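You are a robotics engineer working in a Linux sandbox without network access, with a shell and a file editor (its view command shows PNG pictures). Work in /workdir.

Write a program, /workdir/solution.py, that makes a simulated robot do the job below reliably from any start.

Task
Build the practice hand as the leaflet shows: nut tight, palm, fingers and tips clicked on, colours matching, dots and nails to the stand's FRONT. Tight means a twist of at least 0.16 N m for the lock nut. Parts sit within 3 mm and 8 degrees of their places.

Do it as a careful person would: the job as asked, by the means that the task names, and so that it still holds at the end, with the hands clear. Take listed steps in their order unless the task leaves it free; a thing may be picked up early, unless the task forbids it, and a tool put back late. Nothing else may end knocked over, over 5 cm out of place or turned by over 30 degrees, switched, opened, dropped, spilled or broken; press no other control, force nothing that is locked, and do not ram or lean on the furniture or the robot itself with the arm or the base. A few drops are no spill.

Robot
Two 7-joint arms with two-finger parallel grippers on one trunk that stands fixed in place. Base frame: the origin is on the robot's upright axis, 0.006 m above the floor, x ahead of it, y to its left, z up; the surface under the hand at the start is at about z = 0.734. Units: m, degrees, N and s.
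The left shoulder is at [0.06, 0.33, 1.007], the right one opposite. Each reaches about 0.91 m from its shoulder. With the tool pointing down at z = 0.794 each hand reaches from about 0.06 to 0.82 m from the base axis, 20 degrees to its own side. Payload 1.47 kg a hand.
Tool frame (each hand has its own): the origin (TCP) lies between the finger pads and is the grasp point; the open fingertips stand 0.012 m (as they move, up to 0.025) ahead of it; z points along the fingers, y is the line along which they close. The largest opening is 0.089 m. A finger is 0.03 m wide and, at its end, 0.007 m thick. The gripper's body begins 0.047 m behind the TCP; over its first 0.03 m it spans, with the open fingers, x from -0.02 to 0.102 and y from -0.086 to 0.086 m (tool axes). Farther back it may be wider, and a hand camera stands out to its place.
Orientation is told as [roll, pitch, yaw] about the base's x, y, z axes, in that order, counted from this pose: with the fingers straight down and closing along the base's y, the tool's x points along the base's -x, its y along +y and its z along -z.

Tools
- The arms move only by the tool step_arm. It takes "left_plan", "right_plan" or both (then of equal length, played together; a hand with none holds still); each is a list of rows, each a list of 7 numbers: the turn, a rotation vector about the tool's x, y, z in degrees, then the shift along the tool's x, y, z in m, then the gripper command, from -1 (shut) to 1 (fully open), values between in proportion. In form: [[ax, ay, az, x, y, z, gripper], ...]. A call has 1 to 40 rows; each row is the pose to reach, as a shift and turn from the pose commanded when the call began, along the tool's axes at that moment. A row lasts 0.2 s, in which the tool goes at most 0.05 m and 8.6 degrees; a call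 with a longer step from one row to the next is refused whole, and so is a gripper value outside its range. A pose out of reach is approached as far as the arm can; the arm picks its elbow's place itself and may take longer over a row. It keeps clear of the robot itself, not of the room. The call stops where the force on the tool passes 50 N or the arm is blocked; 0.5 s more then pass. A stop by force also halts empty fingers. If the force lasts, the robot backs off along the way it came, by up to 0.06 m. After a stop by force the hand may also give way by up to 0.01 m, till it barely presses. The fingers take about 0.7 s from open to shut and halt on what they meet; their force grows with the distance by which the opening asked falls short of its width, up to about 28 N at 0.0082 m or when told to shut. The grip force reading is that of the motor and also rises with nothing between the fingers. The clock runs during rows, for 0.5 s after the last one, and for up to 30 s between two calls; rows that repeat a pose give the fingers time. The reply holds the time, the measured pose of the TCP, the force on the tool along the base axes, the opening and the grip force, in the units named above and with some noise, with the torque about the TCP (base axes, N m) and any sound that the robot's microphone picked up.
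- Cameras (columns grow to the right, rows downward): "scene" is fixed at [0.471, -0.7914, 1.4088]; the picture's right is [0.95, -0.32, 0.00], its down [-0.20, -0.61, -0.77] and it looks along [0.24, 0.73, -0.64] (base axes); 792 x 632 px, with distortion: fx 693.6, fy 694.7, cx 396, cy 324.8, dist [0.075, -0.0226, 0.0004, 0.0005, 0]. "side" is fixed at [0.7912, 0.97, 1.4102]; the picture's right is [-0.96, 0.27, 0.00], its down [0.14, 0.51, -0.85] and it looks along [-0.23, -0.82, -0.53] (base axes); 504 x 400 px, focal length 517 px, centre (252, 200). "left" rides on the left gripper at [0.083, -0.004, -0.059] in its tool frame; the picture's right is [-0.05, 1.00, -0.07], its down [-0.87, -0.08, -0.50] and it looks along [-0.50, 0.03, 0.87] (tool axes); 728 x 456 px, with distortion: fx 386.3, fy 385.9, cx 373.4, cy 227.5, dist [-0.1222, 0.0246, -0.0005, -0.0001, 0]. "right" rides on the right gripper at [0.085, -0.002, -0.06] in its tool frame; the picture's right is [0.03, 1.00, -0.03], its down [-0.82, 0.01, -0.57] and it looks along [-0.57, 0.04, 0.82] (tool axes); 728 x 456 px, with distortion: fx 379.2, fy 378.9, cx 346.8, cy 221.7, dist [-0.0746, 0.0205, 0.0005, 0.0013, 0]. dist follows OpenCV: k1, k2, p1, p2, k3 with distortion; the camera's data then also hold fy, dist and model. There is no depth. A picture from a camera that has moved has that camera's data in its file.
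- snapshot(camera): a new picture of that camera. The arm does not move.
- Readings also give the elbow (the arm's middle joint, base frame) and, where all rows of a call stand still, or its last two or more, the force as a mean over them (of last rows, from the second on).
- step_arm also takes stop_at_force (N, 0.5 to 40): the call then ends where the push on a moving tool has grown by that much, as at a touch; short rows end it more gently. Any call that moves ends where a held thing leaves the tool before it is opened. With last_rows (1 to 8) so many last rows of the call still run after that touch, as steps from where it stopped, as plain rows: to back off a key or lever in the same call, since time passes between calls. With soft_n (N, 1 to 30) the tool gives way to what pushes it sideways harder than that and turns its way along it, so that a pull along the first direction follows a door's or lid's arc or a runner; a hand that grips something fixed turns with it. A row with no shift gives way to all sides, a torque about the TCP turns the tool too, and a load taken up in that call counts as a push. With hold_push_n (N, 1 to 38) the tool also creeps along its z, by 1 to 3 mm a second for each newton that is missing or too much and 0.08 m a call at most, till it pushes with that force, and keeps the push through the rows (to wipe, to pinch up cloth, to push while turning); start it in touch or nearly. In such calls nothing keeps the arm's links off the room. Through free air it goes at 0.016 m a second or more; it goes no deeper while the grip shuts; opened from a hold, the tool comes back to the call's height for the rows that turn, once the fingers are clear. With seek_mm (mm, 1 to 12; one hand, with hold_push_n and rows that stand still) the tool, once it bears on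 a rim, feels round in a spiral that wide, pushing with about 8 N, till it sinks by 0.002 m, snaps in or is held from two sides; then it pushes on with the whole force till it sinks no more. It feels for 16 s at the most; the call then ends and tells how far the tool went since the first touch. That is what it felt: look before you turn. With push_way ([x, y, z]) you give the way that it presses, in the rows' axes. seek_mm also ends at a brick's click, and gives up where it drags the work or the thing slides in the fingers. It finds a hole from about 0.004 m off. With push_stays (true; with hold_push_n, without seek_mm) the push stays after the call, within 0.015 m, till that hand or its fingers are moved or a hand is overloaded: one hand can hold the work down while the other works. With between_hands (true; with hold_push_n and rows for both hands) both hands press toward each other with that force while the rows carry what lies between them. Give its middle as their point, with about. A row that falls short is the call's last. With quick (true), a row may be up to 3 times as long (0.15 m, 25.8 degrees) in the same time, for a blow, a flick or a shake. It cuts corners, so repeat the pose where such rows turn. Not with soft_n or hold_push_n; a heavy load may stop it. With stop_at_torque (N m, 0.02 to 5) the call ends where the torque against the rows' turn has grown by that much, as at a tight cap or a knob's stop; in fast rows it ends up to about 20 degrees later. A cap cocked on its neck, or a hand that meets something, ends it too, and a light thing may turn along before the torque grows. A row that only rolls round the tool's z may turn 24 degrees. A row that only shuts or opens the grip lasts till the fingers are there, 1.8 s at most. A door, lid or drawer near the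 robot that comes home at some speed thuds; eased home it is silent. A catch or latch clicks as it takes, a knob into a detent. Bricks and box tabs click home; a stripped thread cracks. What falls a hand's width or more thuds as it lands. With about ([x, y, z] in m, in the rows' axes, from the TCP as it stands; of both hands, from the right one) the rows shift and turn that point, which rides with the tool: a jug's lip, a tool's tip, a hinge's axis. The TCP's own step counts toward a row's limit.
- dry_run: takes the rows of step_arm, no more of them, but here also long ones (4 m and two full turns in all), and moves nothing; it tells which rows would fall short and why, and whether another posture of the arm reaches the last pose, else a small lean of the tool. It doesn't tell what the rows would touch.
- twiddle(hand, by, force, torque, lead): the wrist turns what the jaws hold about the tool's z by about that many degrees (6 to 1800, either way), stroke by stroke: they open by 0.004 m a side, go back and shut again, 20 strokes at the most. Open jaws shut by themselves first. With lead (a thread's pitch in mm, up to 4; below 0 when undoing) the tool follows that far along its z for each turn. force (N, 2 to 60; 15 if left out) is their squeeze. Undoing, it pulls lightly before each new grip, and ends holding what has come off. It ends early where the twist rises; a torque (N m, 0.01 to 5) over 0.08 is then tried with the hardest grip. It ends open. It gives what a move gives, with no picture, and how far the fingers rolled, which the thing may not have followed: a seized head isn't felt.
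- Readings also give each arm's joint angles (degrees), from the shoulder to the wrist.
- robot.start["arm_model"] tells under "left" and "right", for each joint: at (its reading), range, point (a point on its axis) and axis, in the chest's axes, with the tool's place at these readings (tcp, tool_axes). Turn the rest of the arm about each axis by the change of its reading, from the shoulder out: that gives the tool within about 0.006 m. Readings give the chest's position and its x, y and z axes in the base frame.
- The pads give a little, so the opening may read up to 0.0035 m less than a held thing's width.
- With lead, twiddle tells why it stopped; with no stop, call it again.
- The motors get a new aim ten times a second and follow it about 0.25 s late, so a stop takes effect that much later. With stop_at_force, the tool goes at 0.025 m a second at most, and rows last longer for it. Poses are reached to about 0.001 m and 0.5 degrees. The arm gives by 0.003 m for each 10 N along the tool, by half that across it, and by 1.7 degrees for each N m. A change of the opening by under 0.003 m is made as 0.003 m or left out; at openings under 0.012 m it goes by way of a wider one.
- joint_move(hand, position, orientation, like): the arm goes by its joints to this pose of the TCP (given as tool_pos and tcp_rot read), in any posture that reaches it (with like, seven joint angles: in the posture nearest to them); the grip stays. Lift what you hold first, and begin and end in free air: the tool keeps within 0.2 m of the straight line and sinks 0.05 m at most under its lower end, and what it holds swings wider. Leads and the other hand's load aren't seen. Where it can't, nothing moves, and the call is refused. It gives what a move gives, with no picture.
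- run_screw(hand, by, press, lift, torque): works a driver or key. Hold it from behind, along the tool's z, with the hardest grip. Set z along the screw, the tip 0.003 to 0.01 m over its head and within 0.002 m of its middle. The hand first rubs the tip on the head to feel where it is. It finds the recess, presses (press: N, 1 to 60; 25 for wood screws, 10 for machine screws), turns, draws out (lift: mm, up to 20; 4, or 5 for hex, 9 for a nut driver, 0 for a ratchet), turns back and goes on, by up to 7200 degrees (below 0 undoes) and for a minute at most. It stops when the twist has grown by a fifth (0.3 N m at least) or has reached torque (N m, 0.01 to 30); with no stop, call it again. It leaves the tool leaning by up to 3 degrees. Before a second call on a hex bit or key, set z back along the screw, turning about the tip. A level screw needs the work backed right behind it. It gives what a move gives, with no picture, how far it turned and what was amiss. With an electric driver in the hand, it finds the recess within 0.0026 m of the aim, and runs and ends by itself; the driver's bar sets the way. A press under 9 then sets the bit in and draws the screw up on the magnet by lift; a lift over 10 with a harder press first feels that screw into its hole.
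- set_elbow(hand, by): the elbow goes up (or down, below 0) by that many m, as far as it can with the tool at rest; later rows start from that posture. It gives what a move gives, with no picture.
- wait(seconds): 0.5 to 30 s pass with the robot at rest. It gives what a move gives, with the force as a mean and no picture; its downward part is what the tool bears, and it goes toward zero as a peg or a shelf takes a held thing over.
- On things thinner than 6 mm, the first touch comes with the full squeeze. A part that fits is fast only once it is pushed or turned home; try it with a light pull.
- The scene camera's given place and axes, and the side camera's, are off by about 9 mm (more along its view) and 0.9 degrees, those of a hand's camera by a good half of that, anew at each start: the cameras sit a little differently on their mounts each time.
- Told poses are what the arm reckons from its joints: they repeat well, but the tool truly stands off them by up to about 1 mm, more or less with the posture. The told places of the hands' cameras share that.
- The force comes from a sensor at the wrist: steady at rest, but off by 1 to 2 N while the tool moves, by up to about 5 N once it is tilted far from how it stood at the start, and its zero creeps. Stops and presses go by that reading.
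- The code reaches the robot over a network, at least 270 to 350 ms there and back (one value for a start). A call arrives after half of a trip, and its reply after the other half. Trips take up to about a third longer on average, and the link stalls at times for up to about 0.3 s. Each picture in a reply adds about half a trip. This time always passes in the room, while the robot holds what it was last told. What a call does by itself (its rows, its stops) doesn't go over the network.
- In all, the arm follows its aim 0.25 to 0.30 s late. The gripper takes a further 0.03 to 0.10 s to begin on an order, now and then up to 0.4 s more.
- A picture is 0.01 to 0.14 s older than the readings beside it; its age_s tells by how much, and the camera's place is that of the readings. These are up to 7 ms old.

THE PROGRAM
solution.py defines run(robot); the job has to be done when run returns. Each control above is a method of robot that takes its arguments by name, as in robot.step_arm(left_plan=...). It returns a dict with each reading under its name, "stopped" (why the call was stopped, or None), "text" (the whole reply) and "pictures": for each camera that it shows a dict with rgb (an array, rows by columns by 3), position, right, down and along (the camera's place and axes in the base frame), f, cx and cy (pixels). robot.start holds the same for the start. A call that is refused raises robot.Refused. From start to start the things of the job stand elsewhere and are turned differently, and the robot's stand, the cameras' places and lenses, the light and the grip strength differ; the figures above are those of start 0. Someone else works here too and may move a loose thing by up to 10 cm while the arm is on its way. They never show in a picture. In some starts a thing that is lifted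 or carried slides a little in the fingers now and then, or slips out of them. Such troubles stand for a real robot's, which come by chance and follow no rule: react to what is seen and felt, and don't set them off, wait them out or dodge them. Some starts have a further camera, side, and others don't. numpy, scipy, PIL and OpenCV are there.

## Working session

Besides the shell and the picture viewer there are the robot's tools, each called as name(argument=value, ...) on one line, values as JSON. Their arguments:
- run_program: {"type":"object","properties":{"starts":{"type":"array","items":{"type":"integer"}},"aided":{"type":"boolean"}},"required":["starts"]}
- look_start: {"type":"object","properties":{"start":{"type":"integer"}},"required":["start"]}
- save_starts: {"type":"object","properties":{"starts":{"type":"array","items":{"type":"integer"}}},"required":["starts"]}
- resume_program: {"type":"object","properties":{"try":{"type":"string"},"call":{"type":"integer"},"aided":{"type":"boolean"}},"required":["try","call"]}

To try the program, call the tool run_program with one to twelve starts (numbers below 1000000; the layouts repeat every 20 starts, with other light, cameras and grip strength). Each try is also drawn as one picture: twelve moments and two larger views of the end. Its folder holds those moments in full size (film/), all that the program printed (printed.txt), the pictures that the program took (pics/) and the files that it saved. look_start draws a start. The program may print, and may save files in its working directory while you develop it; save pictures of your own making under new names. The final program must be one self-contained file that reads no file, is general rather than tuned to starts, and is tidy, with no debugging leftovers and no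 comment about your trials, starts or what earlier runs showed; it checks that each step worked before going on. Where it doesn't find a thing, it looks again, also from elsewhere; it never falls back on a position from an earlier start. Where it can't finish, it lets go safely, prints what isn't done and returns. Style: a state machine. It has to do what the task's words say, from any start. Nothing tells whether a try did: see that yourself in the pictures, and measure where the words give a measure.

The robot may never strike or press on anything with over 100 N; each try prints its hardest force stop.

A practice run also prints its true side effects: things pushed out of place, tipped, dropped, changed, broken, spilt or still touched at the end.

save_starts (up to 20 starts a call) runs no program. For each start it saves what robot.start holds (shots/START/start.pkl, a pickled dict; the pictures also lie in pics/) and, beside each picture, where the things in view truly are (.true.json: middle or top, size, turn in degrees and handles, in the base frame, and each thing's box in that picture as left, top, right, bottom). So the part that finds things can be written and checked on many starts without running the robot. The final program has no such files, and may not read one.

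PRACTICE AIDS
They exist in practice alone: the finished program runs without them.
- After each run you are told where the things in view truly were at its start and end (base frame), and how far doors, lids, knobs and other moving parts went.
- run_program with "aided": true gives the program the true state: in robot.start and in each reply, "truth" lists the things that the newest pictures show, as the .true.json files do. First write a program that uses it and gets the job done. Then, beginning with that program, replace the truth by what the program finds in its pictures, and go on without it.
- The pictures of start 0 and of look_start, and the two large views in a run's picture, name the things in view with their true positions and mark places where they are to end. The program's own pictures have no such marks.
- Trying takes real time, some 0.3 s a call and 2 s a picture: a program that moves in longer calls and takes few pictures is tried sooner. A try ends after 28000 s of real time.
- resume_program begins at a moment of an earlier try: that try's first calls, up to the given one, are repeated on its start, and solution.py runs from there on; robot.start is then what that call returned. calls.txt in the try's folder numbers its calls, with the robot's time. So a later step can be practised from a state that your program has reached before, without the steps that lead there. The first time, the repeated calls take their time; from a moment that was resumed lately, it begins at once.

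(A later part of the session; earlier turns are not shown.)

run_program(starts=[801,802,803,804,805,810,811,813,818,809,807,816])

```text
start 801: the program ran to its end; ended at 2503 s after 1287 calls; force stops 0; side effects: none; picture: runs/036_start801/film.png
truly, at the start (base frame, m): wrist collar middle [0.605, 0.308, 0.762], turned -22.0 degrees; wrist sleeve middle [0.578, -0.123, 0.781], turned -1.0 degrees; lock nut middle [0.657, 0.379, 0.761], turned -134.0 degrees; practice palm middle [0.726, -0.055, 0.773], turned 26.0 degrees; practice thumb middle [0.697, 0.31, 0.765], turned -163.0 degrees; practice index finger middle [0.771, 0.422, 0.783], turned 84.0 degrees; practice middle finger middle [0.767, 0.2, 0.787], turned 113.0 degrees; practice ring finger middle [0.773, 0.39, 0.784], turned 138.0 degrees; practice little finger middle [0.776, 0.272, 0.777], turned -129.0 degrees; red nail fingertip middle [0.586, -0.316, 0.757], turned 26.0 degrees; pink nail fingertip middle [0.599, -0.244, 0.763], turned -49.0 degrees; purple nail fingertip middle [0.586, 0.052, 0.763], turned 122.0 degrees; teal nail fingertip middle [0.552, -0.314, 0.755], turned -178.0 degrees; yellow nail fingertip middle [0.675, -0.317, 0.754], turned -152.0 degrees; guest towel middle [0.592, -0.465, 0.768], its own corners [[0.553, -0.412, 0.75], [0.606, -0.481, 0.753], [0.659, -0.572, 0.753], [0.654, -0.365, 0.752]], 35% lying open
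truly, at the end (base frame, m): wrist collar middle [0.706, 0.107, 0.782], turned -78.0 degrees; wrist sleeve middle [0.707, 0.107, 0.807], turned 19.0 degrees; lock nut middle [0.706, 0.107, 0.839], turned 89.0 degrees; practice palm middle [0.705, 0.093, 0.899], turned -94.0 degrees; practice thumb middle [0.702, 0.046, 0.911], turned -94.0 degrees; practice index finger middle [0.704, 0.072, 0.965], turned -93.0 degrees; practice middle finger middle [0.706, 0.095, 0.97], turned -97.0 degrees; practice ring finger middle [0.707, 0.118, 0.967], turned -94.0 degrees; practice little finger middle [0.709, 0.141, 0.959], turned -94.0 degrees; red nail fingertip middle [0.701, 0.046, 0.939], turned -95.0 degrees; pink nail fingertip middle [0.703, 0.073, 1.0], turned -97.0 degrees; purple nail fingertip middle [0.705, 0.096, 1.01], turned -92.0 degrees; teal nail fingertip middle [0.707, 0.119, 1.004], turned -94.0 degrees; yellow nail fingertip middle [0.709, 0.142, 0.989], turned -94.0 degrees; guest towel middle [0.592, -0.465, 0.768], its own corners [[0.553, -0.412, 0.75], [0.606, -0.481, 0.753], [0.659, -0.572, 0.753], [0.654, -0.365, 0.752]], 35% lying open
pick: the thumb tip is no longer where it was
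The practice hand is built.

start 802: the program ran to its end; ended at 2380 s after 1244 calls; force stops 0; side effects: none; picture: runs/036_start802/film.png
truly, at the start (base frame, m): wrist collar middle [0.623, 0.362, 0.754], turned -85.0 degrees; wrist sleeve middle [0.827, 0.026, 0.773], turned 8.0 degrees; lock nut middle [0.581, 0.464, 0.753], turned 24.0 degrees; practice palm middle [0.75, 0.026, 0.798], turned -85.0 degrees; practice thumb middle [0.786, 0.394, 0.757], turned -55.0 degrees; practice index finger middle [0.678, 0.54, 0.756], turned 104.0 degrees; practice middle finger middle [0.705, 0.321, 0.779], turned 19.0 degrees; practice ring finger middle [0.683, 0.484, 0.776], turned -153.0 degrees; practice little finger middle [0.686, 0.363, 0.769], turned -24.0 degrees; red nail fingertip middle [0.694, 0.018, 0.757], turned 79.0 degrees; pink nail fingertip middle [0.695, -0.127, 0.755], turned 168.0 degrees; purple nail fingertip middle [0.558, 0.107, 0.756], turned 50.0 degrees; teal nail fingertip middle [0.661, -0.049, 0.755], turned -61.0 degrees; yellow nail fingertip middle [0.655, 0.02, 0.754], turned 98.0 degrees; practice hand stand middle [0.674, 0.194, 0.801], turned -85.0 degrees
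truly, at the end (base frame, m): wrist collar middle [0.674, 0.194, 0.774], turned -93.0 degrees; wrist sleeve middle [0.674, 0.194, 0.799], turned 45.0 degrees; lock nut middle [0.674, 0.194, 0.831], turned -100.0 degrees; practice palm middle [0.675, 0.18, 0.891], turned -86.0 degrees; practice thumb middle [0.679, 0.133, 0.903], turned -86.0 degrees; practice index finger middle [0.676, 0.16, 0.957], turned -86.0 degrees; practice middle finger middle [0.675, 0.183, 0.962], turned -83.0 degrees; practice ring finger middle [0.673, 0.205, 0.959], turned -86.0 degrees; practice little finger middle [0.671, 0.228, 0.951], turned -84.0 degrees; red nail fingertip middle [0.678, 0.133, 0.93], turned -88.0 degrees; pink nail fingertip middle [0.676, 0.16, 0.993], turned -86.0 degrees; purple nail fingertip middle [0.674, 0.182, 1.002], turned -86.0 degrees; teal nail fingertip middle [0.672, 0.205, 0.996], turned -85.0 degrees; yellow nail fingertip middle [0.67, 0.228, 0.98], turned -86.0 degrees; guest towel middle [0.674, -0.389, 0.76], its own corners [[0.625, -0.345, 0.742], [0.69, -0.402, 0.745], [0.761, -0.481, 0.745], [0.715, -0.279, 0.745]], 35% lying open; practice hand stand middle [0.674, 0.194, 0.801], turned -85.0 degrees
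The practice hand is built.

start 803: the program ran to its end; ended at 2494 s after 1306 calls; force stops 0; side effects: none; picture: runs/036_start803/film.png
truly, at the start (base frame, m): wrist collar middle [0.523, 0.268, 0.745], turned -135.0 degrees; wrist sleeve middle [0.712, -0.279, 0.768], turned -12.0 degrees; lock nut middle [0.603, 0.334, 0.748], turned 132.0 degrees; practice palm middle [0.765, -0.107, 0.793], turned -86.0 degrees; practice thumb middle [0.682, 0.325, 0.752], turned 31.0 degrees; practice index finger middle [0.703, 0.384, 0.769], turned -57.0 degrees; practice middle finger middle [0.723, 0.188, 0.774], turned 128.0 degrees; practice ring finger middle [0.714, 0.339, 0.771], turned -62.0 degrees; practice little finger middle [0.711, 0.226, 0.763], turned -58.0 degrees; red nail fingertip middle [0.553, -0.149, 0.743], turned -89.0 degrees; pink nail fingertip middle [0.744, -0.32, 0.75], turned 113.0 degrees; purple nail fingertip middle [0.588, -0.085, 0.75], turned 165.0 degrees; teal nail fingertip middle [0.606, -0.343, 0.747], turned -149.0 degrees; yellow nail fingertip middle [0.843, -0.081, 0.749], turned 85.0 degrees; staff t-shirt middle [0.672, 0.61, 0.784], its own corners (two of the hem, then the upper outer ends) [[0.708, 0.712, 0.74], [0.692, 0.679, 0.739], [0.625, 0.704, 0.769], [0.64, 0.705, 0.742]], the middle of its top edge [0.654, 0.55, 0.816], 12% lying open; wash tub middle [0.666, 0.607, 0.774], turned 4.0 degrees
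truly, at the end (base frame, m): wrist collar middle [0.693, 0.062, 0.769], turned -59.0 degrees; wrist sleeve middle [0.693, 0.062, 0.794], turned 23.0 degrees; lock nut middle [0.693, 0.062, 0.826], turned -1.0 degrees; practice palm middle [0.694, 0.048, 0.885], turned -87.0 degrees; practice thumb middle [0.697, 0.001, 0.898], turned -86.0 degrees; practice index finger middle [0.695, 0.028, 0.952], turned -89.0 degrees; practice middle finger middle [0.694, 0.051, 0.956], turned -87.0 degrees; practice ring finger middle [0.692, 0.074, 0.953], turned -87.0 degrees; practice little finger middle [0.691, 0.097, 0.946], turned -88.0 degrees; red nail fingertip middle [0.696, 0.001, 0.925], turned -87.0 degrees; pink nail fingertip middle [0.694, 0.028, 0.987], turned -85.0 degrees; purple nail fingertip middle [0.693, 0.051, 0.997], turned -86.0 degrees; teal nail fingertip middle [0.692, 0.073, 0.991], turned -84.0 degrees; yellow nail fingertip middle [0.691, 0.097, 0.975], turned -86.0 degrees; guest towel middle [0.679, -0.52, 0.755], its own corners [[0.631, -0.475, 0.737], [0.695, -0.534, 0.74], [0.764, -0.614, 0.74], [0.723, -0.411, 0.739]], 35% lying open; staff t-shirt middle [0.672, 0.61, 0.784], its own corners (two of the hem, then the upper outer ends) [[0.708, 0.712, 0.74], [0.692, 0.679, 0.739], [0.625, 0.704, 0.769], [0.64, 0.705, 0.742]], the middle of its top edge [0.654, 0.55, 0.816], 12% lying open
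locate: the thumb finger is not where it seemed to be
The practice hand is built.

start 804: the program ran to its end; ended at 2941 s after 1530 calls; force stops 0; side effects: none; picture: runs/036_start804/film.png
truly, at the start (base frame, m): wrist collar middle [0.582, 0.078, 0.764], turned 89.0 degrees; wrist sleeve middle [0.657, -0.312, 0.783], turned -139.0 degrees; lock nut middle [0.647, 0.334, 0.763], turned 98.0 degrees; practice palm middle [0.704, -0.14, 0.772], turned -27.0 degrees; practice thumb middle [0.79, 0.288, 0.767], turned 127.0 degrees; practice index finger middle [0.762, 0.389, 0.785], turned 173.0 degrees; practice middle finger middle [0.753, 0.191, 0.766], turned 111.0 degrees; practice ring finger middle [0.746, 0.332, 0.786], turned -73.0 degrees; practice little finger middle [0.741, 0.22, 0.779], turned 2.0 degrees; red nail fingertip middle [0.573, -0.152, 0.767], turned -155.0 degrees; pink nail fingertip middle [0.601, -0.293, 0.765], turned 84.0 degrees; purple nail fingertip middle [0.578, -0.016, 0.766], turned 11.0 degrees; teal nail fingertip middle [0.583, -0.196, 0.765], turned -134.0 degrees; yellow nail fingertip middle [0.78, -0.108, 0.764], turned 138.0 degrees; staff t-shirt middle [0.752, 0.608, 0.799], its own corners (two of the hem, then the upper outer ends) [[0.801, 0.704, 0.755], [0.78, 0.673, 0.755], [0.718, 0.707, 0.784], [0.733, 0.706, 0.757]], the middle of its top edge [0.726, 0.551, 0.832], 12% lying open; wash tub middle [0.745, 0.605, 0.789], turned -4.0 degrees
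truly, at the end (base frame, m): wrist collar middle [0.702, 0.063, 0.784], turned -160.0 degrees; wrist sleeve middle [0.703, 0.063, 0.809], turned -157.0 degrees; lock nut middle [0.702, 0.063, 0.841], turned -33.0 degrees; practice palm middle [0.701, 0.049, 0.901], turned -93.0 degrees; practice thumb middle [0.699, 0.002, 0.913], turned -91.0 degrees; practice index finger middle [0.7, 0.029, 0.967], turned -92.0 degrees; practice middle finger middle [0.701, 0.051, 0.972], turned -93.0 degrees; practice ring finger middle [0.703, 0.074, 0.969], turned -92.0 degrees; practice little finger middle [0.704, 0.097, 0.961], turned -92.0 degrees; red nail fingertip middle [0.699, 0.002, 0.941], turned -93.0 degrees; pink nail fingertip middle [0.7, 0.029, 1.004], turned -96.0 degrees; purple nail fingertip middle [0.701, 0.052, 1.012], turned -92.0 degrees; teal nail fingertip middle [0.702, 0.075, 1.006], turned -92.0 degrees; yellow nail fingertip middle [0.703, 0.097, 0.991], turned -97.0 degrees; guest towel middle [0.612, -0.514, 0.77], its own corners [[0.571, -0.463, 0.752], [0.627, -0.529, 0.756], [0.684, -0.618, 0.755], [0.67, -0.411, 0.755]], 35% lying open
pick: the thumb finger is no longer where it was
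put_on: the thumb tip doesn't go on
The practice hand is built.

start 805: the program ran to its end; ended at 2564 s after 1267 calls; force stops 0; side effects: none; picture: runs/036_start805/film.png
truly, at the start (base frame, m): wrist collar middle [0.535, 0.234, 0.755], turned -74.0 degrees; wrist sleeve middle [0.741, -0.242, 0.777], turned -115.0 degrees; lock nut middle [0.593, 0.38, 0.757], turned 112.0 degrees; practice palm middle [0.766, -0.038, 0.802], turned -85.0 degrees; practice thumb middle [0.658, 0.305, 0.761], turned -60.0 degrees; practice index finger middle [0.687, 0.464, 0.779], turned -135.0 degrees; practice middle finger middle [0.717, 0.259, 0.76], turned 123.0 degrees; practice ring finger middle [0.687, 0.41, 0.76], turned -178.0 degrees; practice little finger middle [0.705, 0.291, 0.773], turned 41.0 degrees; red nail fingertip middle [0.611, -0.082, 0.76], turned 1.0 degrees; pink nail fingertip middle [0.6, -0.185, 0.759], turned 94.0 degrees; purple nail fingertip middle [0.634, -0.023, 0.759], turned -110.0 degrees; teal nail fingertip middle [0.612, -0.29, 0.751], turned 46.0 degrees; yellow nail fingertip middle [0.554, -0.072, 0.75], turned 119.0 degrees; practice hand stand middle [0.69, 0.13, 0.805], turned -85.0 degrees
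truly, at the end (base frame, m): wrist collar middle [0.69, 0.13, 0.778], turned 0.0 degrees; wrist sleeve middle [0.689, 0.13, 0.803], turned -77.0 degrees; lock nut middle [0.69, 0.13, 0.835], turned 25.0 degrees; practice palm middle [0.691, 0.116, 0.894], turned -85.0 degrees; practice thumb middle [0.695, 0.069, 0.907], turned -84.0 degrees; practice index finger middle [0.693, 0.096, 0.961], turned -86.0 degrees; practice middle finger middle [0.691, 0.119, 0.966], turned -85.0 degrees; practice ring finger middle [0.689, 0.142, 0.963], turned -85.0 degrees; practice little finger middle [0.687, 0.164, 0.955], turned -85.0 degrees; red nail fingertip middle [0.694, 0.069, 0.934], turned -88.0 degrees; pink nail fingertip middle [0.692, 0.096, 0.997], turned -84.0 degrees; purple nail fingertip middle [0.69, 0.119, 1.005], turned -86.0 degrees; teal nail fingertip middle [0.688, 0.142, 1.0], turned -85.0 degrees; yellow nail fingertip middle [0.686, 0.164, 0.984], turned -85.0 degrees; guest towel middle [0.69, -0.453, 0.764], its own corners [[0.642, -0.409, 0.746], [0.707, -0.466, 0.749], [0.778, -0.545, 0.749], [0.732, -0.342, 0.748]], 35% lying open
The practice hand is built.

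start 810: the program ran to its end; ended at 2447 s after 1249 calls; force stops 0; side effects: none; picture: runs/036_start810/film.png
truly, at the start (base frame, m): wrist collar middle [0.574, 0.066, 0.75], turned -43.0 degrees; wrist sleeve middle [0.529, -0.137, 0.765], turned -139.0 degrees; lock nut middle [0.637, 0.325, 0.749], turned 75.0 degrees; practice palm middle [0.766, -0.149, 0.76], turned 100.0 degrees; practice thumb middle [0.793, 0.217, 0.753], turned 153.0 degrees; practice index finger middle [0.746, 0.385, 0.771], turned 20.0 degrees; practice middle finger middle [0.718, 0.152, 0.775], turned -6.0 degrees; practice ring finger middle [0.744, 0.327, 0.772], turned -140.0 degrees; practice little finger middle [0.722, 0.228, 0.765], turned 140.0 degrees; red nail fingertip middle [0.7, -0.226, 0.753], turned -175.0 degrees; pink nail fingertip middle [0.696, -0.299, 0.751], turned -121.0 degrees; purple nail fingertip middle [0.725, -0.043, 0.751], turned 6.0 degrees; teal nail fingertip middle [0.567, -0.347, 0.748], turned -165.0 degrees; yellow nail fingertip middle [0.632, -0.224, 0.75], turned 86.0 degrees; staff t-shirt middle [0.712, 0.599, 0.785], its own corners (two of the hem, then the upper outer ends) [[0.756, 0.698, 0.741], [0.737, 0.666, 0.741], [0.673, 0.697, 0.77], [0.688, 0.696, 0.743]], the middle of its top edge [0.689, 0.541, 0.818], 12% lying open; wash tub middle [0.706, 0.596, 0.775], turned -1.0 degrees
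truly, at the end (base frame, m): wrist collar middle [0.686, 0.052, 0.77], turned 62.0 degrees; wrist sleeve middle [0.687, 0.052, 0.795], turned -119.0 degrees; lock nut middle [0.686, 0.052, 0.827], turned -55.0 degrees; practice palm middle [0.686, 0.038, 0.887], turned -92.0 degrees; practice thumb middle [0.684, -0.009, 0.899], turned -92.0 degrees; practice index finger middle [0.685, 0.017, 0.953], turned -91.0 degrees; practice middle finger middle [0.686, 0.04, 0.958], turned -92.0 degrees; practice ring finger middle [0.686, 0.063, 0.955], turned -92.0 degrees; practice little finger middle [0.687, 0.086, 0.947], turned -93.0 degrees; red nail fingertip middle [0.684, -0.009, 0.926], turned -90.0 degrees; pink nail fingertip middle [0.685, 0.017, 0.989], turned -91.0 degrees; purple nail fingertip middle [0.685, 0.04, 0.997], turned -91.0 degrees; teal nail fingertip middle [0.686, 0.063, 0.991], turned -92.0 degrees; yellow nail fingertip middle [0.687, 0.086, 0.976], turned -92.0 degrees; guest towel middle [0.624, -0.528, 0.756], its own corners [[0.58, -0.48, 0.738], [0.639, -0.543, 0.741], [0.701, -0.629, 0.741], [0.677, -0.423, 0.74]], 35% lying open
The practice hand is built.

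start 811: the program ran to its end; ended at 2416 s after 1301 calls; force stops 0; side effects: none; picture: runs/036_start811/film.png
truly, at the start (base frame, m): wrist collar middle [0.846, 0.173, 0.75], turned 61.0 degrees; wrist sleeve middle [0.685, -0.352, 0.764], turned 135.0 degrees; lock nut middle [0.661, 0.335, 0.749], turned 103.0 degrees; practice palm middle [0.745, -0.114, 0.794], turned -93.0 degrees; practice thumb middle [0.821, 0.108, 0.753], turned 160.0 degrees; practice index finger middle [0.755, 0.39, 0.77], turned -111.0 degrees; practice middle finger middle [0.753, 0.169, 0.775], turned -143.0 degrees; practice ring finger middle [0.762, 0.312, 0.751], turned -134.0 degrees; practice little finger middle [0.749, 0.238, 0.764], turned -89.0 degrees; red nail fingertip middle [0.563, -0.149, 0.752], turned 153.0 degrees; pink nail fingertip middle [0.531, -0.31, 0.746], turned 58.0 degrees; purple nail fingertip middle [0.581, -0.026, 0.751], turned -151.0 degrees; teal nail fingertip middle [0.582, -0.314, 0.75], turned -39.0 degrees; yellow nail fingertip middle [0.675, -0.22, 0.749], turned -148.0 degrees; guest towel middle [0.608, -0.513, 0.755], its own corners [[0.567, -0.462, 0.737], [0.623, -0.528, 0.741], [0.681, -0.617, 0.74], [0.666, -0.41, 0.74]], 35% lying open; staff t-shirt middle [0.744, 0.61, 0.784], its own corners (two of the hem, then the upper outer ends) [[0.793, 0.706, 0.74], [0.772, 0.675, 0.74], [0.71, 0.709, 0.769], [0.725, 0.708, 0.742]], the middle of its top edge [0.719, 0.552, 0.817], 12% lying open
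truly, at the end (base frame, m): wrist collar middle [0.693, 0.066, 0.77], turned 86.0 degrees; wrist sleeve middle [0.693, 0.065, 0.795], turned -136.0 degrees; lock nut middle [0.693, 0.066, 0.827], turned -23.0 degrees; practice palm middle [0.693, 0.052, 0.886], turned -90.0 degrees; practice thumb middle [0.693, 0.005, 0.898], turned -89.0 degrees; practice index finger middle [0.693, 0.031, 0.952], turned -91.0 degrees; practice middle finger middle [0.693, 0.054, 0.957], turned -89.0 degrees; practice ring finger middle [0.693, 0.077, 0.954], turned -91.0 degrees; practice little finger middle [0.693, 0.1, 0.946], turned -92.0 degrees; red nail fingertip middle [0.693, 0.005, 0.926], turned -88.0 degrees; pink nail fingertip middle [0.693, 0.031, 0.988], turned -91.0 degrees; purple nail fingertip middle [0.693, 0.054, 0.997], turned -91.0 degrees; teal nail fingertip middle [0.692, 0.077, 0.991], turned -93.0 degrees; yellow nail fingertip middle [0.693, 0.1, 0.976], turned -89.0 degrees; guest towel middle [0.608, -0.513, 0.755], its own corners [[0.567, -0.462, 0.737], [0.623, -0.528, 0.741], [0.681, -0.617, 0.74], [0.666, -0.41, 0.74]], 35% lying open
pick: the thumb finger is no longer where it was
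The practice hand is built.

start 813: the program ran to its end; ended at 2559 s after 1311 calls; force stops 0; side effects: none; picture: runs/036_start813/film.png
truly, at the start (base frame, m): wrist collar middle [0.553, 0.237, 0.753], turned -178.0 degrees; wrist sleeve middle [0.592, -0.065, 0.772], turned 110.0 degrees; lock nut middle [0.605, 0.42, 0.752], turned -136.0 degrees; practice palm middle [0.75, -0.036, 0.797], turned -88.0 degrees; practice thumb middle [0.802, 0.306, 0.756], turned -5.0 degrees; practice index finger middle [0.708, 0.467, 0.773], turned -1.0 degrees; practice middle finger middle [0.718, 0.247, 0.778], turned 108.0 degrees; practice ring finger middle [0.711, 0.412, 0.775], turned -61.0 degrees; practice little finger middle [0.698, 0.282, 0.753], turned 83.0 degrees; red nail fingertip middle [0.648, -0.292, 0.746], turned 124.0 degrees; pink nail fingertip middle [0.836, -0.034, 0.754], turned 10.0 degrees; purple nail fingertip middle [0.571, 0.009, 0.754], turned 24.0 degrees; teal nail fingertip middle [0.692, -0.152, 0.753], turned 129.0 degrees; yellow nail fingertip middle [0.757, -0.241, 0.752], turned -105.0 degrees; staff t-shirt middle [0.675, 0.684, 0.787], its own corners (two of the hem, then the upper outer ends) [[0.714, 0.785, 0.743], [0.697, 0.752, 0.743], [0.631, 0.779, 0.772], [0.646, 0.779, 0.745]], the middle of its top edge [0.656, 0.624, 0.82], 12% lying open; wash tub middle [0.669, 0.68, 0.778], turned 2.0 degrees
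truly, at the end (base frame, m): wrist collar middle [0.682, 0.136, 0.773], turned -67.0 degrees; wrist sleeve middle [0.683, 0.136, 0.798], turned 145.0 degrees; lock nut middle [0.682, 0.135, 0.83], turned 99.0 degrees; practice palm middle [0.683, 0.122, 0.889], turned -88.0 degrees; practice thumb middle [0.684, 0.074, 0.901], turned -87.0 degrees; practice index finger middle [0.684, 0.101, 0.955], turned -89.0 degrees; practice middle finger middle [0.683, 0.124, 0.96], turned -89.0 degrees; practice ring finger middle [0.682, 0.147, 0.957], turned -88.0 degrees; practice little finger middle [0.681, 0.17, 0.949], turned -88.0 degrees; red nail fingertip middle [0.684, 0.074, 0.929], turned -85.0 degrees; pink nail fingertip middle [0.683, 0.101, 0.991], turned -91.0 degrees; purple nail fingertip middle [0.682, 0.124, 1.001], turned -89.0 degrees; teal nail fingertip middle [0.682, 0.147, 0.994], turned -87.0 degrees; yellow nail fingertip middle [0.681, 0.17, 0.979], turned -92.0 degrees; guest towel middle [0.654, -0.447, 0.758], its own corners [[0.608, -0.401, 0.74], [0.67, -0.46, 0.744], [0.737, -0.543, 0.743], [0.701, -0.338, 0.743]], 35% lying open
The practice hand is built.

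start 818: the program ran to its end; ended at 740 s after 483 calls; force stops 0; side effects: none; picture: runs/036_start818/film.png
truly, at the start (base frame, m): wrist collar middle [0.811, 0.365, 0.765], turned 11.0 degrees; wrist sleeve middle [0.681, -0.159, 0.784], turned -143.0 degrees; lock nut middle [0.627, 0.345, 0.764], turned -19.0 degrees; practice palm middle [0.763, -0.08, 0.809], turned -83.0 degrees; practice thumb middle [0.579, 0.259, 0.768], turned 95.0 degrees; practice index finger middle [0.747, 0.399, 0.766], turned 37.0 degrees; practice middle finger middle [0.724, 0.199, 0.79], turned -80.0 degrees; practice ring finger middle [0.717, 0.372, 0.787], turned -93.0 degrees; practice little finger middle [0.743, 0.248, 0.779], turned 10.0 degrees; red nail fingertip middle [0.753, -0.342, 0.759], turned 75.0 degrees; pink nail fingertip middle [0.778, -0.285, 0.766], turned 144.0 degrees; purple nail fingertip middle [0.593, -0.057, 0.766], turned 103.0 degrees; teal nail fingertip middle [0.7, -0.26, 0.766], turned 112.0 degrees; yellow nail fingertip middle [0.618, -0.247, 0.765], turned -113.0 degrees; practice hand stand middle [0.698, 0.092, 0.812], turned -88.0 degrees; practice hand board middle [0.708, 0.093, 0.757], turned -88.0 degrees
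truly, at the end (base frame, m): wrist collar middle [0.811, 0.365, 0.765], turned 11.0 degrees; wrist sleeve middle [0.681, -0.159, 0.784], turned -143.0 degrees; lock nut middle [0.627, 0.345, 0.764], turned -19.0 degrees; practice palm middle [0.763, -0.08, 0.809], turned -83.0 degrees; practice thumb middle [0.579, 0.259, 0.768], turned 95.0 degrees; practice index finger middle [0.747, 0.399, 0.766], turned 37.0 degrees; practice middle finger middle [0.724, 0.199, 0.79], turned -80.0 degrees; practice ring finger middle [0.717, 0.372, 0.787], turned -93.0 degrees; practice little finger middle [0.743, 0.248, 0.779], turned 10.0 degrees; red nail fingertip middle [0.753, -0.342, 0.759], turned 75.0 degrees; pink nail fingertip middle [0.778, -0.285, 0.766], turned 144.0 degrees; purple nail fingertip middle [0.593, -0.057, 0.766], turned 103.0 degrees; teal nail fingertip middle [0.7, -0.26, 0.766], turned 112.0 degrees; yellow nail fingertip middle [0.618, -0.247, 0.765], turned -113.0 degrees; guest towel middle [0.661, -0.489, 0.771], its own corners [[0.616, -0.443, 0.752], [0.677, -0.503, 0.756], [0.743, -0.587, 0.755], [0.71, -0.382, 0.755]], 35% lying open
pick: the collar is no longer where it was
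pick: the collar is no longer where it was
pick: the collar is no longer where it was
pick: the collar is no longer where it was
pick: the collar is no longer where it was
pick: the collar is no longer where it was
pick: the collar is no longer where it was
pick: the collar is no longer where it was
pick: the collar is no longer where it was
pick: the collar is no longer where it was
pick: the collar is no longer where it was
pick: the collar is no longer where it was
pick: the collar is no longer where it was
pick: the collar is no longer where it was
pick: the collar is no longer where it was
Not done: collar, sleeve, nut, palm, thumb finger, index finger, middle finger, ring finger, little finger, thumb tip, index tip, middle tip, ring tip, little tip

start 809: the program ran to its end; ended at 2979 s after 1497 calls; force stops 0; side effects: none; picture: runs/036_start809/film.png
truly, at the start (base frame, m): wrist collar middle [0.825, 0.132, 0.756], turned -3.0 degrees; wrist sleeve middle [0.6, -0.093, 0.775], turned 42.0 degrees; lock nut middle [0.603, 0.425, 0.755], turned -85.0 degrees; practice palm middle [0.773, -0.011, 0.8], turned -102.0 degrees; practice thumb middle [0.59, 0.138, 0.759], turned -140.0 degrees; practice index finger middle [0.716, 0.461, 0.757], turned -78.0 degrees; practice middle finger middle [0.726, 0.28, 0.781], turned -7.0 degrees; practice ring finger middle [0.738, 0.41, 0.757], turned -93.0 degrees; practice little finger middle [0.741, 0.348, 0.756], turned 112.0 degrees; red nail fingertip middle [0.648, -0.149, 0.758], turned 138.0 degrees; pink nail fingertip middle [0.6, -0.039, 0.757], turned 37.0 degrees; purple nail fingertip middle [0.603, 0.017, 0.757], turned 127.0 degrees; teal nail fingertip middle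 [0.656, -0.26, 0.749], turned 13.0 degrees; yellow nail fingertip middle [0.715, -0.036, 0.756], turned 124.0 degrees; staff t-shirt middle [0.671, 0.703, 0.79], its own corners (two of the hem, then the upper outer ends) [[0.706, 0.806, 0.746], [0.69, 0.772, 0.746], [0.623, 0.796, 0.776], [0.638, 0.798, 0.749]], the middle of its top edge [0.655, 0.643, 0.823], 12% lying open; wash tub middle [0.665, 0.699, 0.781], turned 5.0 degrees
truly, at the end (base frame, m): wrist collar middle [0.701, 0.156, 0.776], turned 32.0 degrees; wrist sleeve middle [0.701, 0.156, 0.801], turned 81.0 degrees; lock nut middle [0.702, 0.156, 0.833], turned -175.0 degrees; practice palm middle [0.702, 0.143, 0.892], turned -86.0 degrees; practice thumb middle [0.706, 0.095, 0.905], turned -86.0 degrees; practice index finger middle [0.704, 0.122, 0.959], turned -87.0 degrees; practice middle finger middle [0.702, 0.145, 0.963], turned -87.0 degrees; practice ring finger middle [0.701, 0.168, 0.96], turned -87.0 degrees; practice little finger middle [0.699, 0.191, 0.953], turned -86.0 degrees; red nail fingertip middle [0.705, 0.095, 0.932], turned -91.0 degrees; pink nail fingertip middle [0.703, 0.122, 0.994], turned -86.0 degrees; purple nail fingertip middle [0.702, 0.145, 1.003], turned -86.0 degrees; teal nail fingertip middle [0.7, 0.168, 0.998], turned -86.0 degrees; yellow nail fingertip middle [0.698, 0.19, 0.982], turned -83.0 degrees; guest towel middle [0.699, -0.427, 0.762], its own corners [[0.651, -0.383, 0.743], [0.716, -0.44, 0.747], [0.787, -0.519, 0.746], [0.742, -0.317, 0.746]], 35% lying open
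pick: the nut is no longer where it was
set_down: the little finger slipped out of the jaws
put_on: the middle tip jammed on its peg
The practice hand is built.

start 807: the program ran to its end; ended at 2806 s after 1463 calls; force stops 0; side effects: none; picture: runs/036_start807/film.png
truly, at the start (base frame, m): wrist collar middle [0.555, 0.314, 0.755], turned -12.0 degrees; wrist sleeve middle [0.711, -0.167, 0.778], turned -32.0 degrees; lock nut middle [0.645, 0.337, 0.758], turned -28.0 degrees; practice palm middle [0.79, -0.147, 0.769], turned -131.0 degrees; practice thumb middle [0.594, 0.192, 0.762], turned 112.0 degrees; practice index finger middle [0.731, 0.387, 0.76], turned -46.0 degrees; practice middle finger middle [0.75, 0.148, 0.784], turned -7.0 degrees; practice ring finger middle [0.733, 0.33, 0.781], turned 33.0 degrees; practice little finger middle [0.747, 0.232, 0.759], turned -77.0 degrees; red nail fingertip middle [0.597, -0.242, 0.757], turned 70.0 degrees; pink nail fingertip middle [0.666, -0.371, 0.752], turned 22.0 degrees; purple nail fingertip middle [0.709, -0.084, 0.76], turned -161.0 degrees; teal nail fingertip middle [0.657, -0.152, 0.76], turned -73.0 degrees; yellow nail fingertip middle [0.73, -0.331, 0.759], turned -110.0 degrees; guest towel middle [0.701, -0.535, 0.765], its own corners [[0.654, -0.49, 0.746], [0.717, -0.549, 0.75], [0.785, -0.63, 0.749], [0.746, -0.426, 0.749]], 35% lying open
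truly, at the end (base frame, m): wrist collar middle [0.721, 0.047, 0.779], turned -138.0 degrees; wrist sleeve middle [0.721, 0.047, 0.804], turned -4.0 degrees; lock nut middle [0.722, 0.047, 0.836], turned -114.0 degrees; practice palm middle [0.722, 0.033, 0.895], turned -88.0 degrees; practice thumb middle [0.724, -0.014, 0.908], turned -88.0 degrees; practice index finger middle [0.723, 0.013, 0.962], turned -86.0 degrees; practice middle finger middle [0.722, 0.036, 0.966], turned -88.0 degrees; practice ring finger middle [0.721, 0.059, 0.963], turned -88.0 degrees; practice little finger middle [0.72, 0.082, 0.956], turned -86.0 degrees; red nail fingertip middle [0.724, -0.014, 0.935], turned -88.0 degrees; pink nail fingertip middle [0.722, 0.013, 0.998], turned -82.0 degrees; purple nail fingertip middle [0.721, 0.036, 1.006], turned -91.0 degrees; teal nail fingertip middle [0.72, 0.059, 1.0], turned -85.0 degrees; yellow nail fingertip middle [0.72, 0.082, 0.985], turned -86.0 degrees; guest towel middle [0.701, -0.535, 0.765], its own corners [[0.654, -0.49, 0.746], [0.717, -0.549, 0.75], [0.785, -0.63, 0.749], [0.746, -0.426, 0.749]], 35% lying open; staff t-shirt middle [0.707, 0.596, 0.793], its own corners (two of the hem, then the upper outer ends) [[0.745, 0.697, 0.749], [0.728, 0.664, 0.749], [0.662, 0.69, 0.779], [0.677, 0.691, 0.752]], the middle of its top edge [0.689, 0.536, 0.826], 12% lying open
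The practice hand is built.

start 816: the program ran to its end; ended at 2692 s after 1414 calls; force stops 0; side effects: none; picture: runs/036_start816/film.png
truly, at the start (base frame, m): wrist collar middle [0.58, 0.204, 0.747], turned 162.0 degrees; wrist sleeve middle [0.586, -0.057, 0.762], turned -124.0 degrees; lock nut middle [0.648, 0.402, 0.75], turned 12.0 degrees; practice palm middle [0.804, -0.033, 0.795], turned -80.0 degrees; practice thumb middle [0.582, 0.342, 0.746], turned 66.0 degrees; practice index finger middle [0.761, 0.469, 0.771], turned -1.0 degrees; practice middle finger middle [0.77, 0.25, 0.776], turned 178.0 degrees; practice ring finger middle [0.762, 0.428, 0.773], turned 41.0 degrees; practice little finger middle [0.768, 0.305, 0.765], turned 118.0 degrees; red nail fingertip middle [0.74, -0.179, 0.753], turned 9.0 degrees; pink nail fingertip middle [0.578, -0.124, 0.744], turned 34.0 degrees; purple nail fingertip middle [0.613, 0.068, 0.752], turned -156.0 degrees; teal nail fingertip middle [0.846, -0.066, 0.751], turned -176.0 degrees; yellow nail fingertip middle [0.749, -0.222, 0.75], turned -146.0 degrees
truly, at the end (base frame, m): wrist collar middle [0.733, 0.139, 0.771], turned -90.0 degrees; wrist sleeve middle [0.734, 0.139, 0.796], turned -90.0 degrees; lock nut middle [0.733, 0.139, 0.828], turned -93.0 degrees; practice palm middle [0.734, 0.125, 0.887], turned -89.0 degrees; practice thumb middle [0.734, 0.078, 0.899], turned -88.0 degrees; practice index finger middle [0.734, 0.105, 0.953], turned -90.0 degrees; practice middle finger middle [0.734, 0.128, 0.958], turned -90.0 degrees; practice ring finger middle [0.733, 0.151, 0.955], turned -89.0 degrees; practice little finger middle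 [0.733, 0.174, 0.947], turned -90.0 degrees; red nail fingertip middle [0.734, 0.078, 0.927], turned -93.0 degrees; pink nail fingertip middle [0.733, 0.104, 0.989], turned -86.0 degrees; purple nail fingertip middle [0.733, 0.128, 0.998], turned -85.0 degrees; teal nail fingertip middle [0.733, 0.151, 0.992], turned -89.0 degrees; yellow nail fingertip middle [0.732, 0.174, 0.977], turned -89.0 degrees; guest towel middle [0.704, -0.444, 0.756], its own corners [[0.658, -0.397, 0.738], [0.72, -0.457, 0.742], [0.787, -0.54, 0.741], [0.751, -0.335, 0.741]], 35% lying open
pick: the little finger doesn't come up
locate: the little finger is not where it seemed to be
The practice hand is built.
```

```bash
cd /workdir; ls runs/036_start818 runs/036_start818/pics | head -60; dev/L.sh 35_718 | awk '$1<=125' | grep -v '^ .* t[0-9]' | cut -c1-170; cat src/f_fit.py; sed -n 1,109p src/e_view.py
```

```text
runs/036_start818:
calls.txt
film
film.png
pics
printed.txt
solution.py

runs/036_start818/pics:
000_left.json
000_left.png
000_right.json
000_right.png
000_scene.json
000_scene.png
000_side.json
000_side.png
015_left.json
015_left.png
021_left.json
021_left.png
025_left.json
025_left.png
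035_left.json
035_left.png
040_left.json
040_left.png
049_left.json
049_left.png
059_right.json
059_right.png
064_right.json
064_right.png
069_right.json
069_right.png
076_right.json
076_right.png
081_right.json
081_right.png
089_right.json
089_right.png
096_left.json
096_left.png
102_left.json
102_left.png
108_left.json
108_left.png
114_left.json
114_left.png
120_left.json
120_left.png
125_left.json
125_left.png
131_left.json
131_left.png
138_left.json
138_left.png
145_left.json
145_left.png
151_left.json
 11 snap left
 18 snap left
 23 snap left
 29 snap left
 33 snap left
 40 snap left
 48 snap right
 52 snap right
 56 snap right
 62 snap right
 66 snap right
 72 snap right
72 survey (37s) board [697.4 92.5 757.9] -88.2 missing []
 78 snap left
 83 snap left
83 inspect collar [810.2 365.1 764.4] 0.4,-1.3
83 plan collar: left merit 0.60 th40 ph-160 w56.1 cost -0.4 to [697.4 92.5 777.9] seats=True 
83 pick collar
 88 snap left
88 !! pick [collar] n88: the collar is no longer where it was
88 withdraw left
89 withdraw right
 93 snap left
 98 snap left
98 search collar [810.5 365. 764.] 0.5,-1.2
 104 snap left
 110 snap left
110 inspect collar [810.5 365. 764.1] 0.5,-0.7
110 plan collar: left merit 0.57 th40 ph-160 w56.1 cost -0.3 to [697.4 92.5 777.9] seats=True 
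110 pick collar
 115 snap left
115 confirm collar q0.20 [810.5 365.2 765.8] 0.6,-0.2
 120 snap left
120 sight_held q0.66 [810.2 365.5 805.5] 0.2,-0.2 inhand [-18.1 -0.1 25.7]
120 put_on left
 124 snap left
124 sight_held q0.75 [697.3 93.3 889.2] 0.4,-8.2 inhand [-17.7 -0.1 25.6]
# ---------------------------------------------------------------- fitting shapes to pictures

CONTRAST = np.array([[0.33, 0.33, 0.33], [1, -1, 0], [0.5, 0.5, -1]], np.float32).T


def outline(shape, T, view, others=()):
    """The visible points of a shape's outlines, in its own axes, and their normals in the picture."""
    eye, found = apply(inv(T), view.pose[:3, 3]), [np.zeros((0, 5))]
    for piece in shape.solids + shape.marks:
        flat = isinstance(piece, Mark)
        if piece.colour is None or flat and unit(eye - piece.middle) @ piece.normal < piece.steep:
            continue
        pixels = view.project(piece.corners, T)
        first = cv2.convexHull(pixels.astype(np.float32), returnPoints=False)[:, 0]
        second = np.roll(first, -1)
        sides = pixels[second] - pixels[first]
        run = np.r_[0, np.cumsum(norm(sides) + 1e-6)]
        count = int(min(run[-1] / 2.5, 150)) + 1
        at = (np.arange(count) + 0.5) / count * run[-1]
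        k = np.searchsorted(run, at) - 1
        t = ((at - run[k]) / (run[k + 1] - run[k]))[:, None]
        points = piece.corners[first[k]] * (1 - t) + piece.corners[second[k]] * t
        hidden = np.zeros(count, bool)
        for solid in shape.solids:
            if solid is not piece and not (flat and solid.distance(piece.middle) < 0.6):
                hidden |= solid.crossed(points, eye, -0.3 if flat else 0.3, behind=solid.colour == piece.colour)
        found.append(np.c_[points, unit(sides[k][:, ::-1] * [1, -1])][~hidden])
    found = np.vstack(found)
    if len(found):
        found = found[view.shows(apply(T, found[:, :3]), others)]
    return found[:, :3], found[:, 3:]


def edges(view, pixels, normals, reach):
    """How far along each normal the nearest strong edge lies, and how clear it is (0 to 1)."""
    steps = np.arange(-reach - 1.5, reach + 1.6, 0.5)
    line = pixels[:, None] + normals[:, None] * steps[:, None]
    along = (normals[:, ::-1] * [1, -1])[:, None]
    profile = (view.sample(line - along) + view.sample(line) + view.sample(line + along)) @ CONTRAST / 3
    slope, steps = norm(profile[:, 4:] - profile[:, :-4]), steps[3:-3]
    before, here, after = slope[:, :-2], slope[:, 1:-1], slope[:, 2:]
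    merit = (here >= before) * (here > after) * here * np.exp(-0.85 * (steps / reach) ** 2)
    best = np.arange(len(merit)), merit.argmax(1)
    a, b, c = before[best], here[best], after[best]
    offset = steps[best[1]] + 0.25 * np.clip((a - c) / np.minimum(a - 2 * b + c, -1e-9), -1, 1)
    return offset, np.clip((b - 0.04) / 0.15, 0, 1) * (merit[best] > 0)


def robust_step(slopes, offsets, trust, reach, spread, moved):
    """The least-squares step that explains the offsets, heeding no outliers and straying little from the start."""
    prior, step = 1 / np.maximum(spread, 1e-3) ** 2, np.zeros(len(moved))
    for scale in np.array([0.6, 0.4, 0.25, 0.25]) * reach:
        weighted = slopes.T * (trust / (1 + ((offsets - slopes @ step) / scale) ** 2))
        step = np.linalg.solve(weighted @ slopes + np.diag(prior), weighted @ offsets - prior * moved)
    return step


def refine(shape, T, views, spread, others=(), reaches=(6, 4, 3, 2, 2), axes=WORLD, pivot=None):
    """The pose near T that lays a shape's outlines on the pictures' edges.

    spread tells how far T may be off: three angles about the pivot and three lengths, along the given axes.
    """
    moved = np.zeros(6)
    centre = pose(axes[:3, :3], apply(T, shape.middle if pivot is None else pivot))

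    def placed(x):
        return centre @ pose(turn(x[:3]), x[3:]) @ inv(centre) @ T

    for reach in reaches:
        now, nearby = placed(moved), [placed(moved + d) for d in 0.01 * np.eye(6)]
        rows = [np.zeros((0, 8))]
        for view in views:
            points, normals = outline(shape, now, view, others)
            if len(points) > 3:
                pixels = view.project(points, now)
                slopes = [((view.project(points, P) - pixels) * normals).sum(1) * 100 for P in nearby]
                rows.append(np.column_stack([*slopes, *edges(view, pixels, normals, reach)]))
        rows = np.vstack(rows)
        moved += robust_step(rows[:, :6], rows[:, 6], 0.5 * rows[:, 7], reach, spread, moved)
    return placed(moved)


def support(shape, T, views, others=()):
    """The share of a shape's visible outlines that lies on edges of the pictures."""
    hits = [np.zeros(6)]
    for view in views:
        points, normals = outline(shape, T, view, others)
        if len(points):
            offset, clear = edges(view, view.project(points, T), normals, 4)
            slack = 0.7 + 0.4 * view.focal[0] / norm(T[:3, 3] - view.pose[:3, 3])
            hits.append(clear * np.exp(-0.5 * (offset / slack) ** 2))
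    return np.concatenate(hits).mean()


def follow(shape, T, views, spread, others=()):
    """The support and the pose of a shape that may have moved some way from T."""
    reaches = (28, 20, 13, 9, 6, 4, 2)
    fits = [refine(shape, T, views, spread, others, reaches[first:]) for first in (4, 2, 0)]
    return max(((support(shape, fit, views, others), fit) for fit in fits), key=itemgetter(0))


# ---------------------------------------------------------------- pictures

# Each colour's ranges of hue, saturation and lightness, reckoned from the board's grey.
COLOURS = {"skin": ((-64, -24), (0.17, 0.5), (-0.4, 2)), "brass": ((-95, -60), (0.45, 3), (-0.9, 2)),
           "black": ((-180, 180), (-1, 0.08), (-4, -0.33)), "white": ((-180, 180), (-1, 0.14), (0.2, 2)),
           "steel": ((-180, 180), (-1, 0.1), (-4, 2)), "hole": ((-180, 180), (-1, 3), (-4, -0.3)),
           "red": ((-22, 10), (0.55, 3), (-0.9, 0.6)), "pink": ((3, 28), (0.3, 0.82), (0.0, 2)),
           "purple": ((38, 70), (0.2, 3), (-1.2, 0.7)), "teal": ((155, 215), (0.12, 3), (-1.2, 0.7)),
           "yellow": ((-95, -66), (0.42, 3), (-0.5, 2))}
BURNT_OUT = 249


def within(value, low, high, soft):
    """1 inside a range, falling to 0 over soft beyond it."""
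    return np.clip(1 + np.minimum(value - low, high - value) / soft, 0, 1)


class View:
    """One picture with its camera."""

    def __init__(self, picture, hand=None, joints=None):
        self.hand, self.joints, self.tool = hand, joints, None
        self.rgb = np.ascontiguousarray(picture["rgb"], np.uint8)
        self.smooth = cv2.GaussianBlur(self.rgb.astype(np.float32), (0, 0), 0.7)
        self.size = np.array(self.rgb.shape[1::-1])
        self.focal = np.array([picture["f"], picture.get("fy", picture["f"])])
        self.centre = np.array([picture["cx"], picture["cy"]]) - 0.5
        self.dist = np.array(picture.get("dist", np.zeros(5)), float)
        axes = np.c_[picture["right"], picture["down"], picture["along"]]
        self.told = pose(Rotation.from_matrix(axes).as_matrix(), np.array(picture["position"]) * 1e3)
        self.pose = self.told
        self.grey, self.shade = np.ones(3), 0.0
        self.blockers = []

    def project(self, points, base=WORLD):
        c = apply(inv(self.pose) @ base, points)
        depth = np.maximum(c[..., 2], 1.0)
        x, y = np.clip(c[..., 0] / depth, -2.5, 2.5), np.clip(c[..., 1] / depth, -2.5, 2.5)
        k1, k2, p1, p2, k3 = self.dist
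        r = np.minimum(x * x + y * y, 2.5)
        gain = 1 + r * (k1 + r * (k2 + r * k3)) + 2 * (p1 * y + p2 * x)
        return np.stack([x * gain + p2 * r, y * gain + p1 * r], -1) * self.focal + self.centre

    def rays(self, pixels):
        """The directions of pixels, in the camera's axes."""
        flat = ((np.asarray(pixels, float) - self.centre) / self.focal).reshape(-1, 1, 2)
        flat = cv2.undistortPointsIter(flat, np.eye(3), self.dist, None, None, (3, 30, 1e-8))
        return unit(np.c_[flat[:, 0], np.ones(len(flat))])

    def inside(self, pixels, border=3):
        return ((pixels > border) & (pixels < self.size - 1 - border)).all(-1)

    def shows(self, points, others=(), margin=1.0):
        """Which of the points are in the picture and behind no gripper or other thing."""
        shown = self.inside(self.project(points))
        eye, middle = self.pose[:3, 3], points.mean(0)
        spread = norm(points - middle).max() + margin
        for shape, T in (*self.blockers, *others):
            back = inv(T)
            here, at, local = apply(back, eye), apply(back, middle), apply(back, points)
            way = unit(at - here)
            for solid in shape.solids:
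                off = solid.middle - here
                if off @ off - (off @ way) ** 2 < (solid.radius + spread) ** 2:
                    shown &= ~solid.crossed(local, here, margin)
        return shown

    def covered(self, things, margin):
        """A mask of the pixels that things cover, widened by a margin in pixels."""
        mask = np.zeros(self.rgb.shape[:2], np.uint8)
        for shape, T in things:
            for solid in shape.solids:
                if apply(inv(self.pose) @ T, solid.corners)[:, 2].min() > 2:
                    hull = cv2.convexHull(self.project(solid.corners, T).round().astype(np.int32))
                    cv2.fillConvexPoly(mask, hull, 1)
                    cv2.polylines(mask, [hull], True, 1, 2 * margin + 1)
        return mask

    @cached_property
    def free(self):
        return self.covered(self.blockers, 4) == 0

    def sample(self, pixels):
        """The colours at pixels, scaled so that the board's grey is 1."""
        flat = pixels.astype(np.float32).reshape(len(pixels), -1, 2)
        colours = cv2.remap(self.smooth, flat, None, cv2.INTER_LINEAR, borderMode=cv2.BORDER_REPLICATE)
        return colours.reshape(pixels.shape[:-1] + (3,)) / np.float32(self.grey)

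    @cached_property
    def tones(self):
        """Each pixel's redness, blueness and lightness, as logarithms."""
        red, green, blue = cv2.split(np.log(self.smooth / np.float32(self.grey) + np.float32(0.05)))
        return cv2.merge([red - green, blue - green, np.maximum(red, np.maximum(green, blue))])

    def legible(self, colour):
        """Which pixels can tell a colour: where the red is burnt out, skin looks like wood."""
        return (self.smooth[..., 0] < BURNT_OUT) | (colour != "skin")


def likeness(colour, tones, shade=0.0):
    """How well tones match a colour, which may be darker by shade, from 0 to 1."""
    hues, saturations, lightnesses = COLOURS[colour]
    redness, blueness, lightness = np.moveaxis(tones, -1, 0)
    middle = sum(hues) / 2
    return (within(middle + wrap(heading((redness, blueness)) - middle), *hues, 10)
            * within(np.hypot(redness, blueness), *saturations, max(0.06, 0.3 * saturations[0]))
            * within(lightness, lightnesses[0] - shade, lightnesses[1], 0.2))
```

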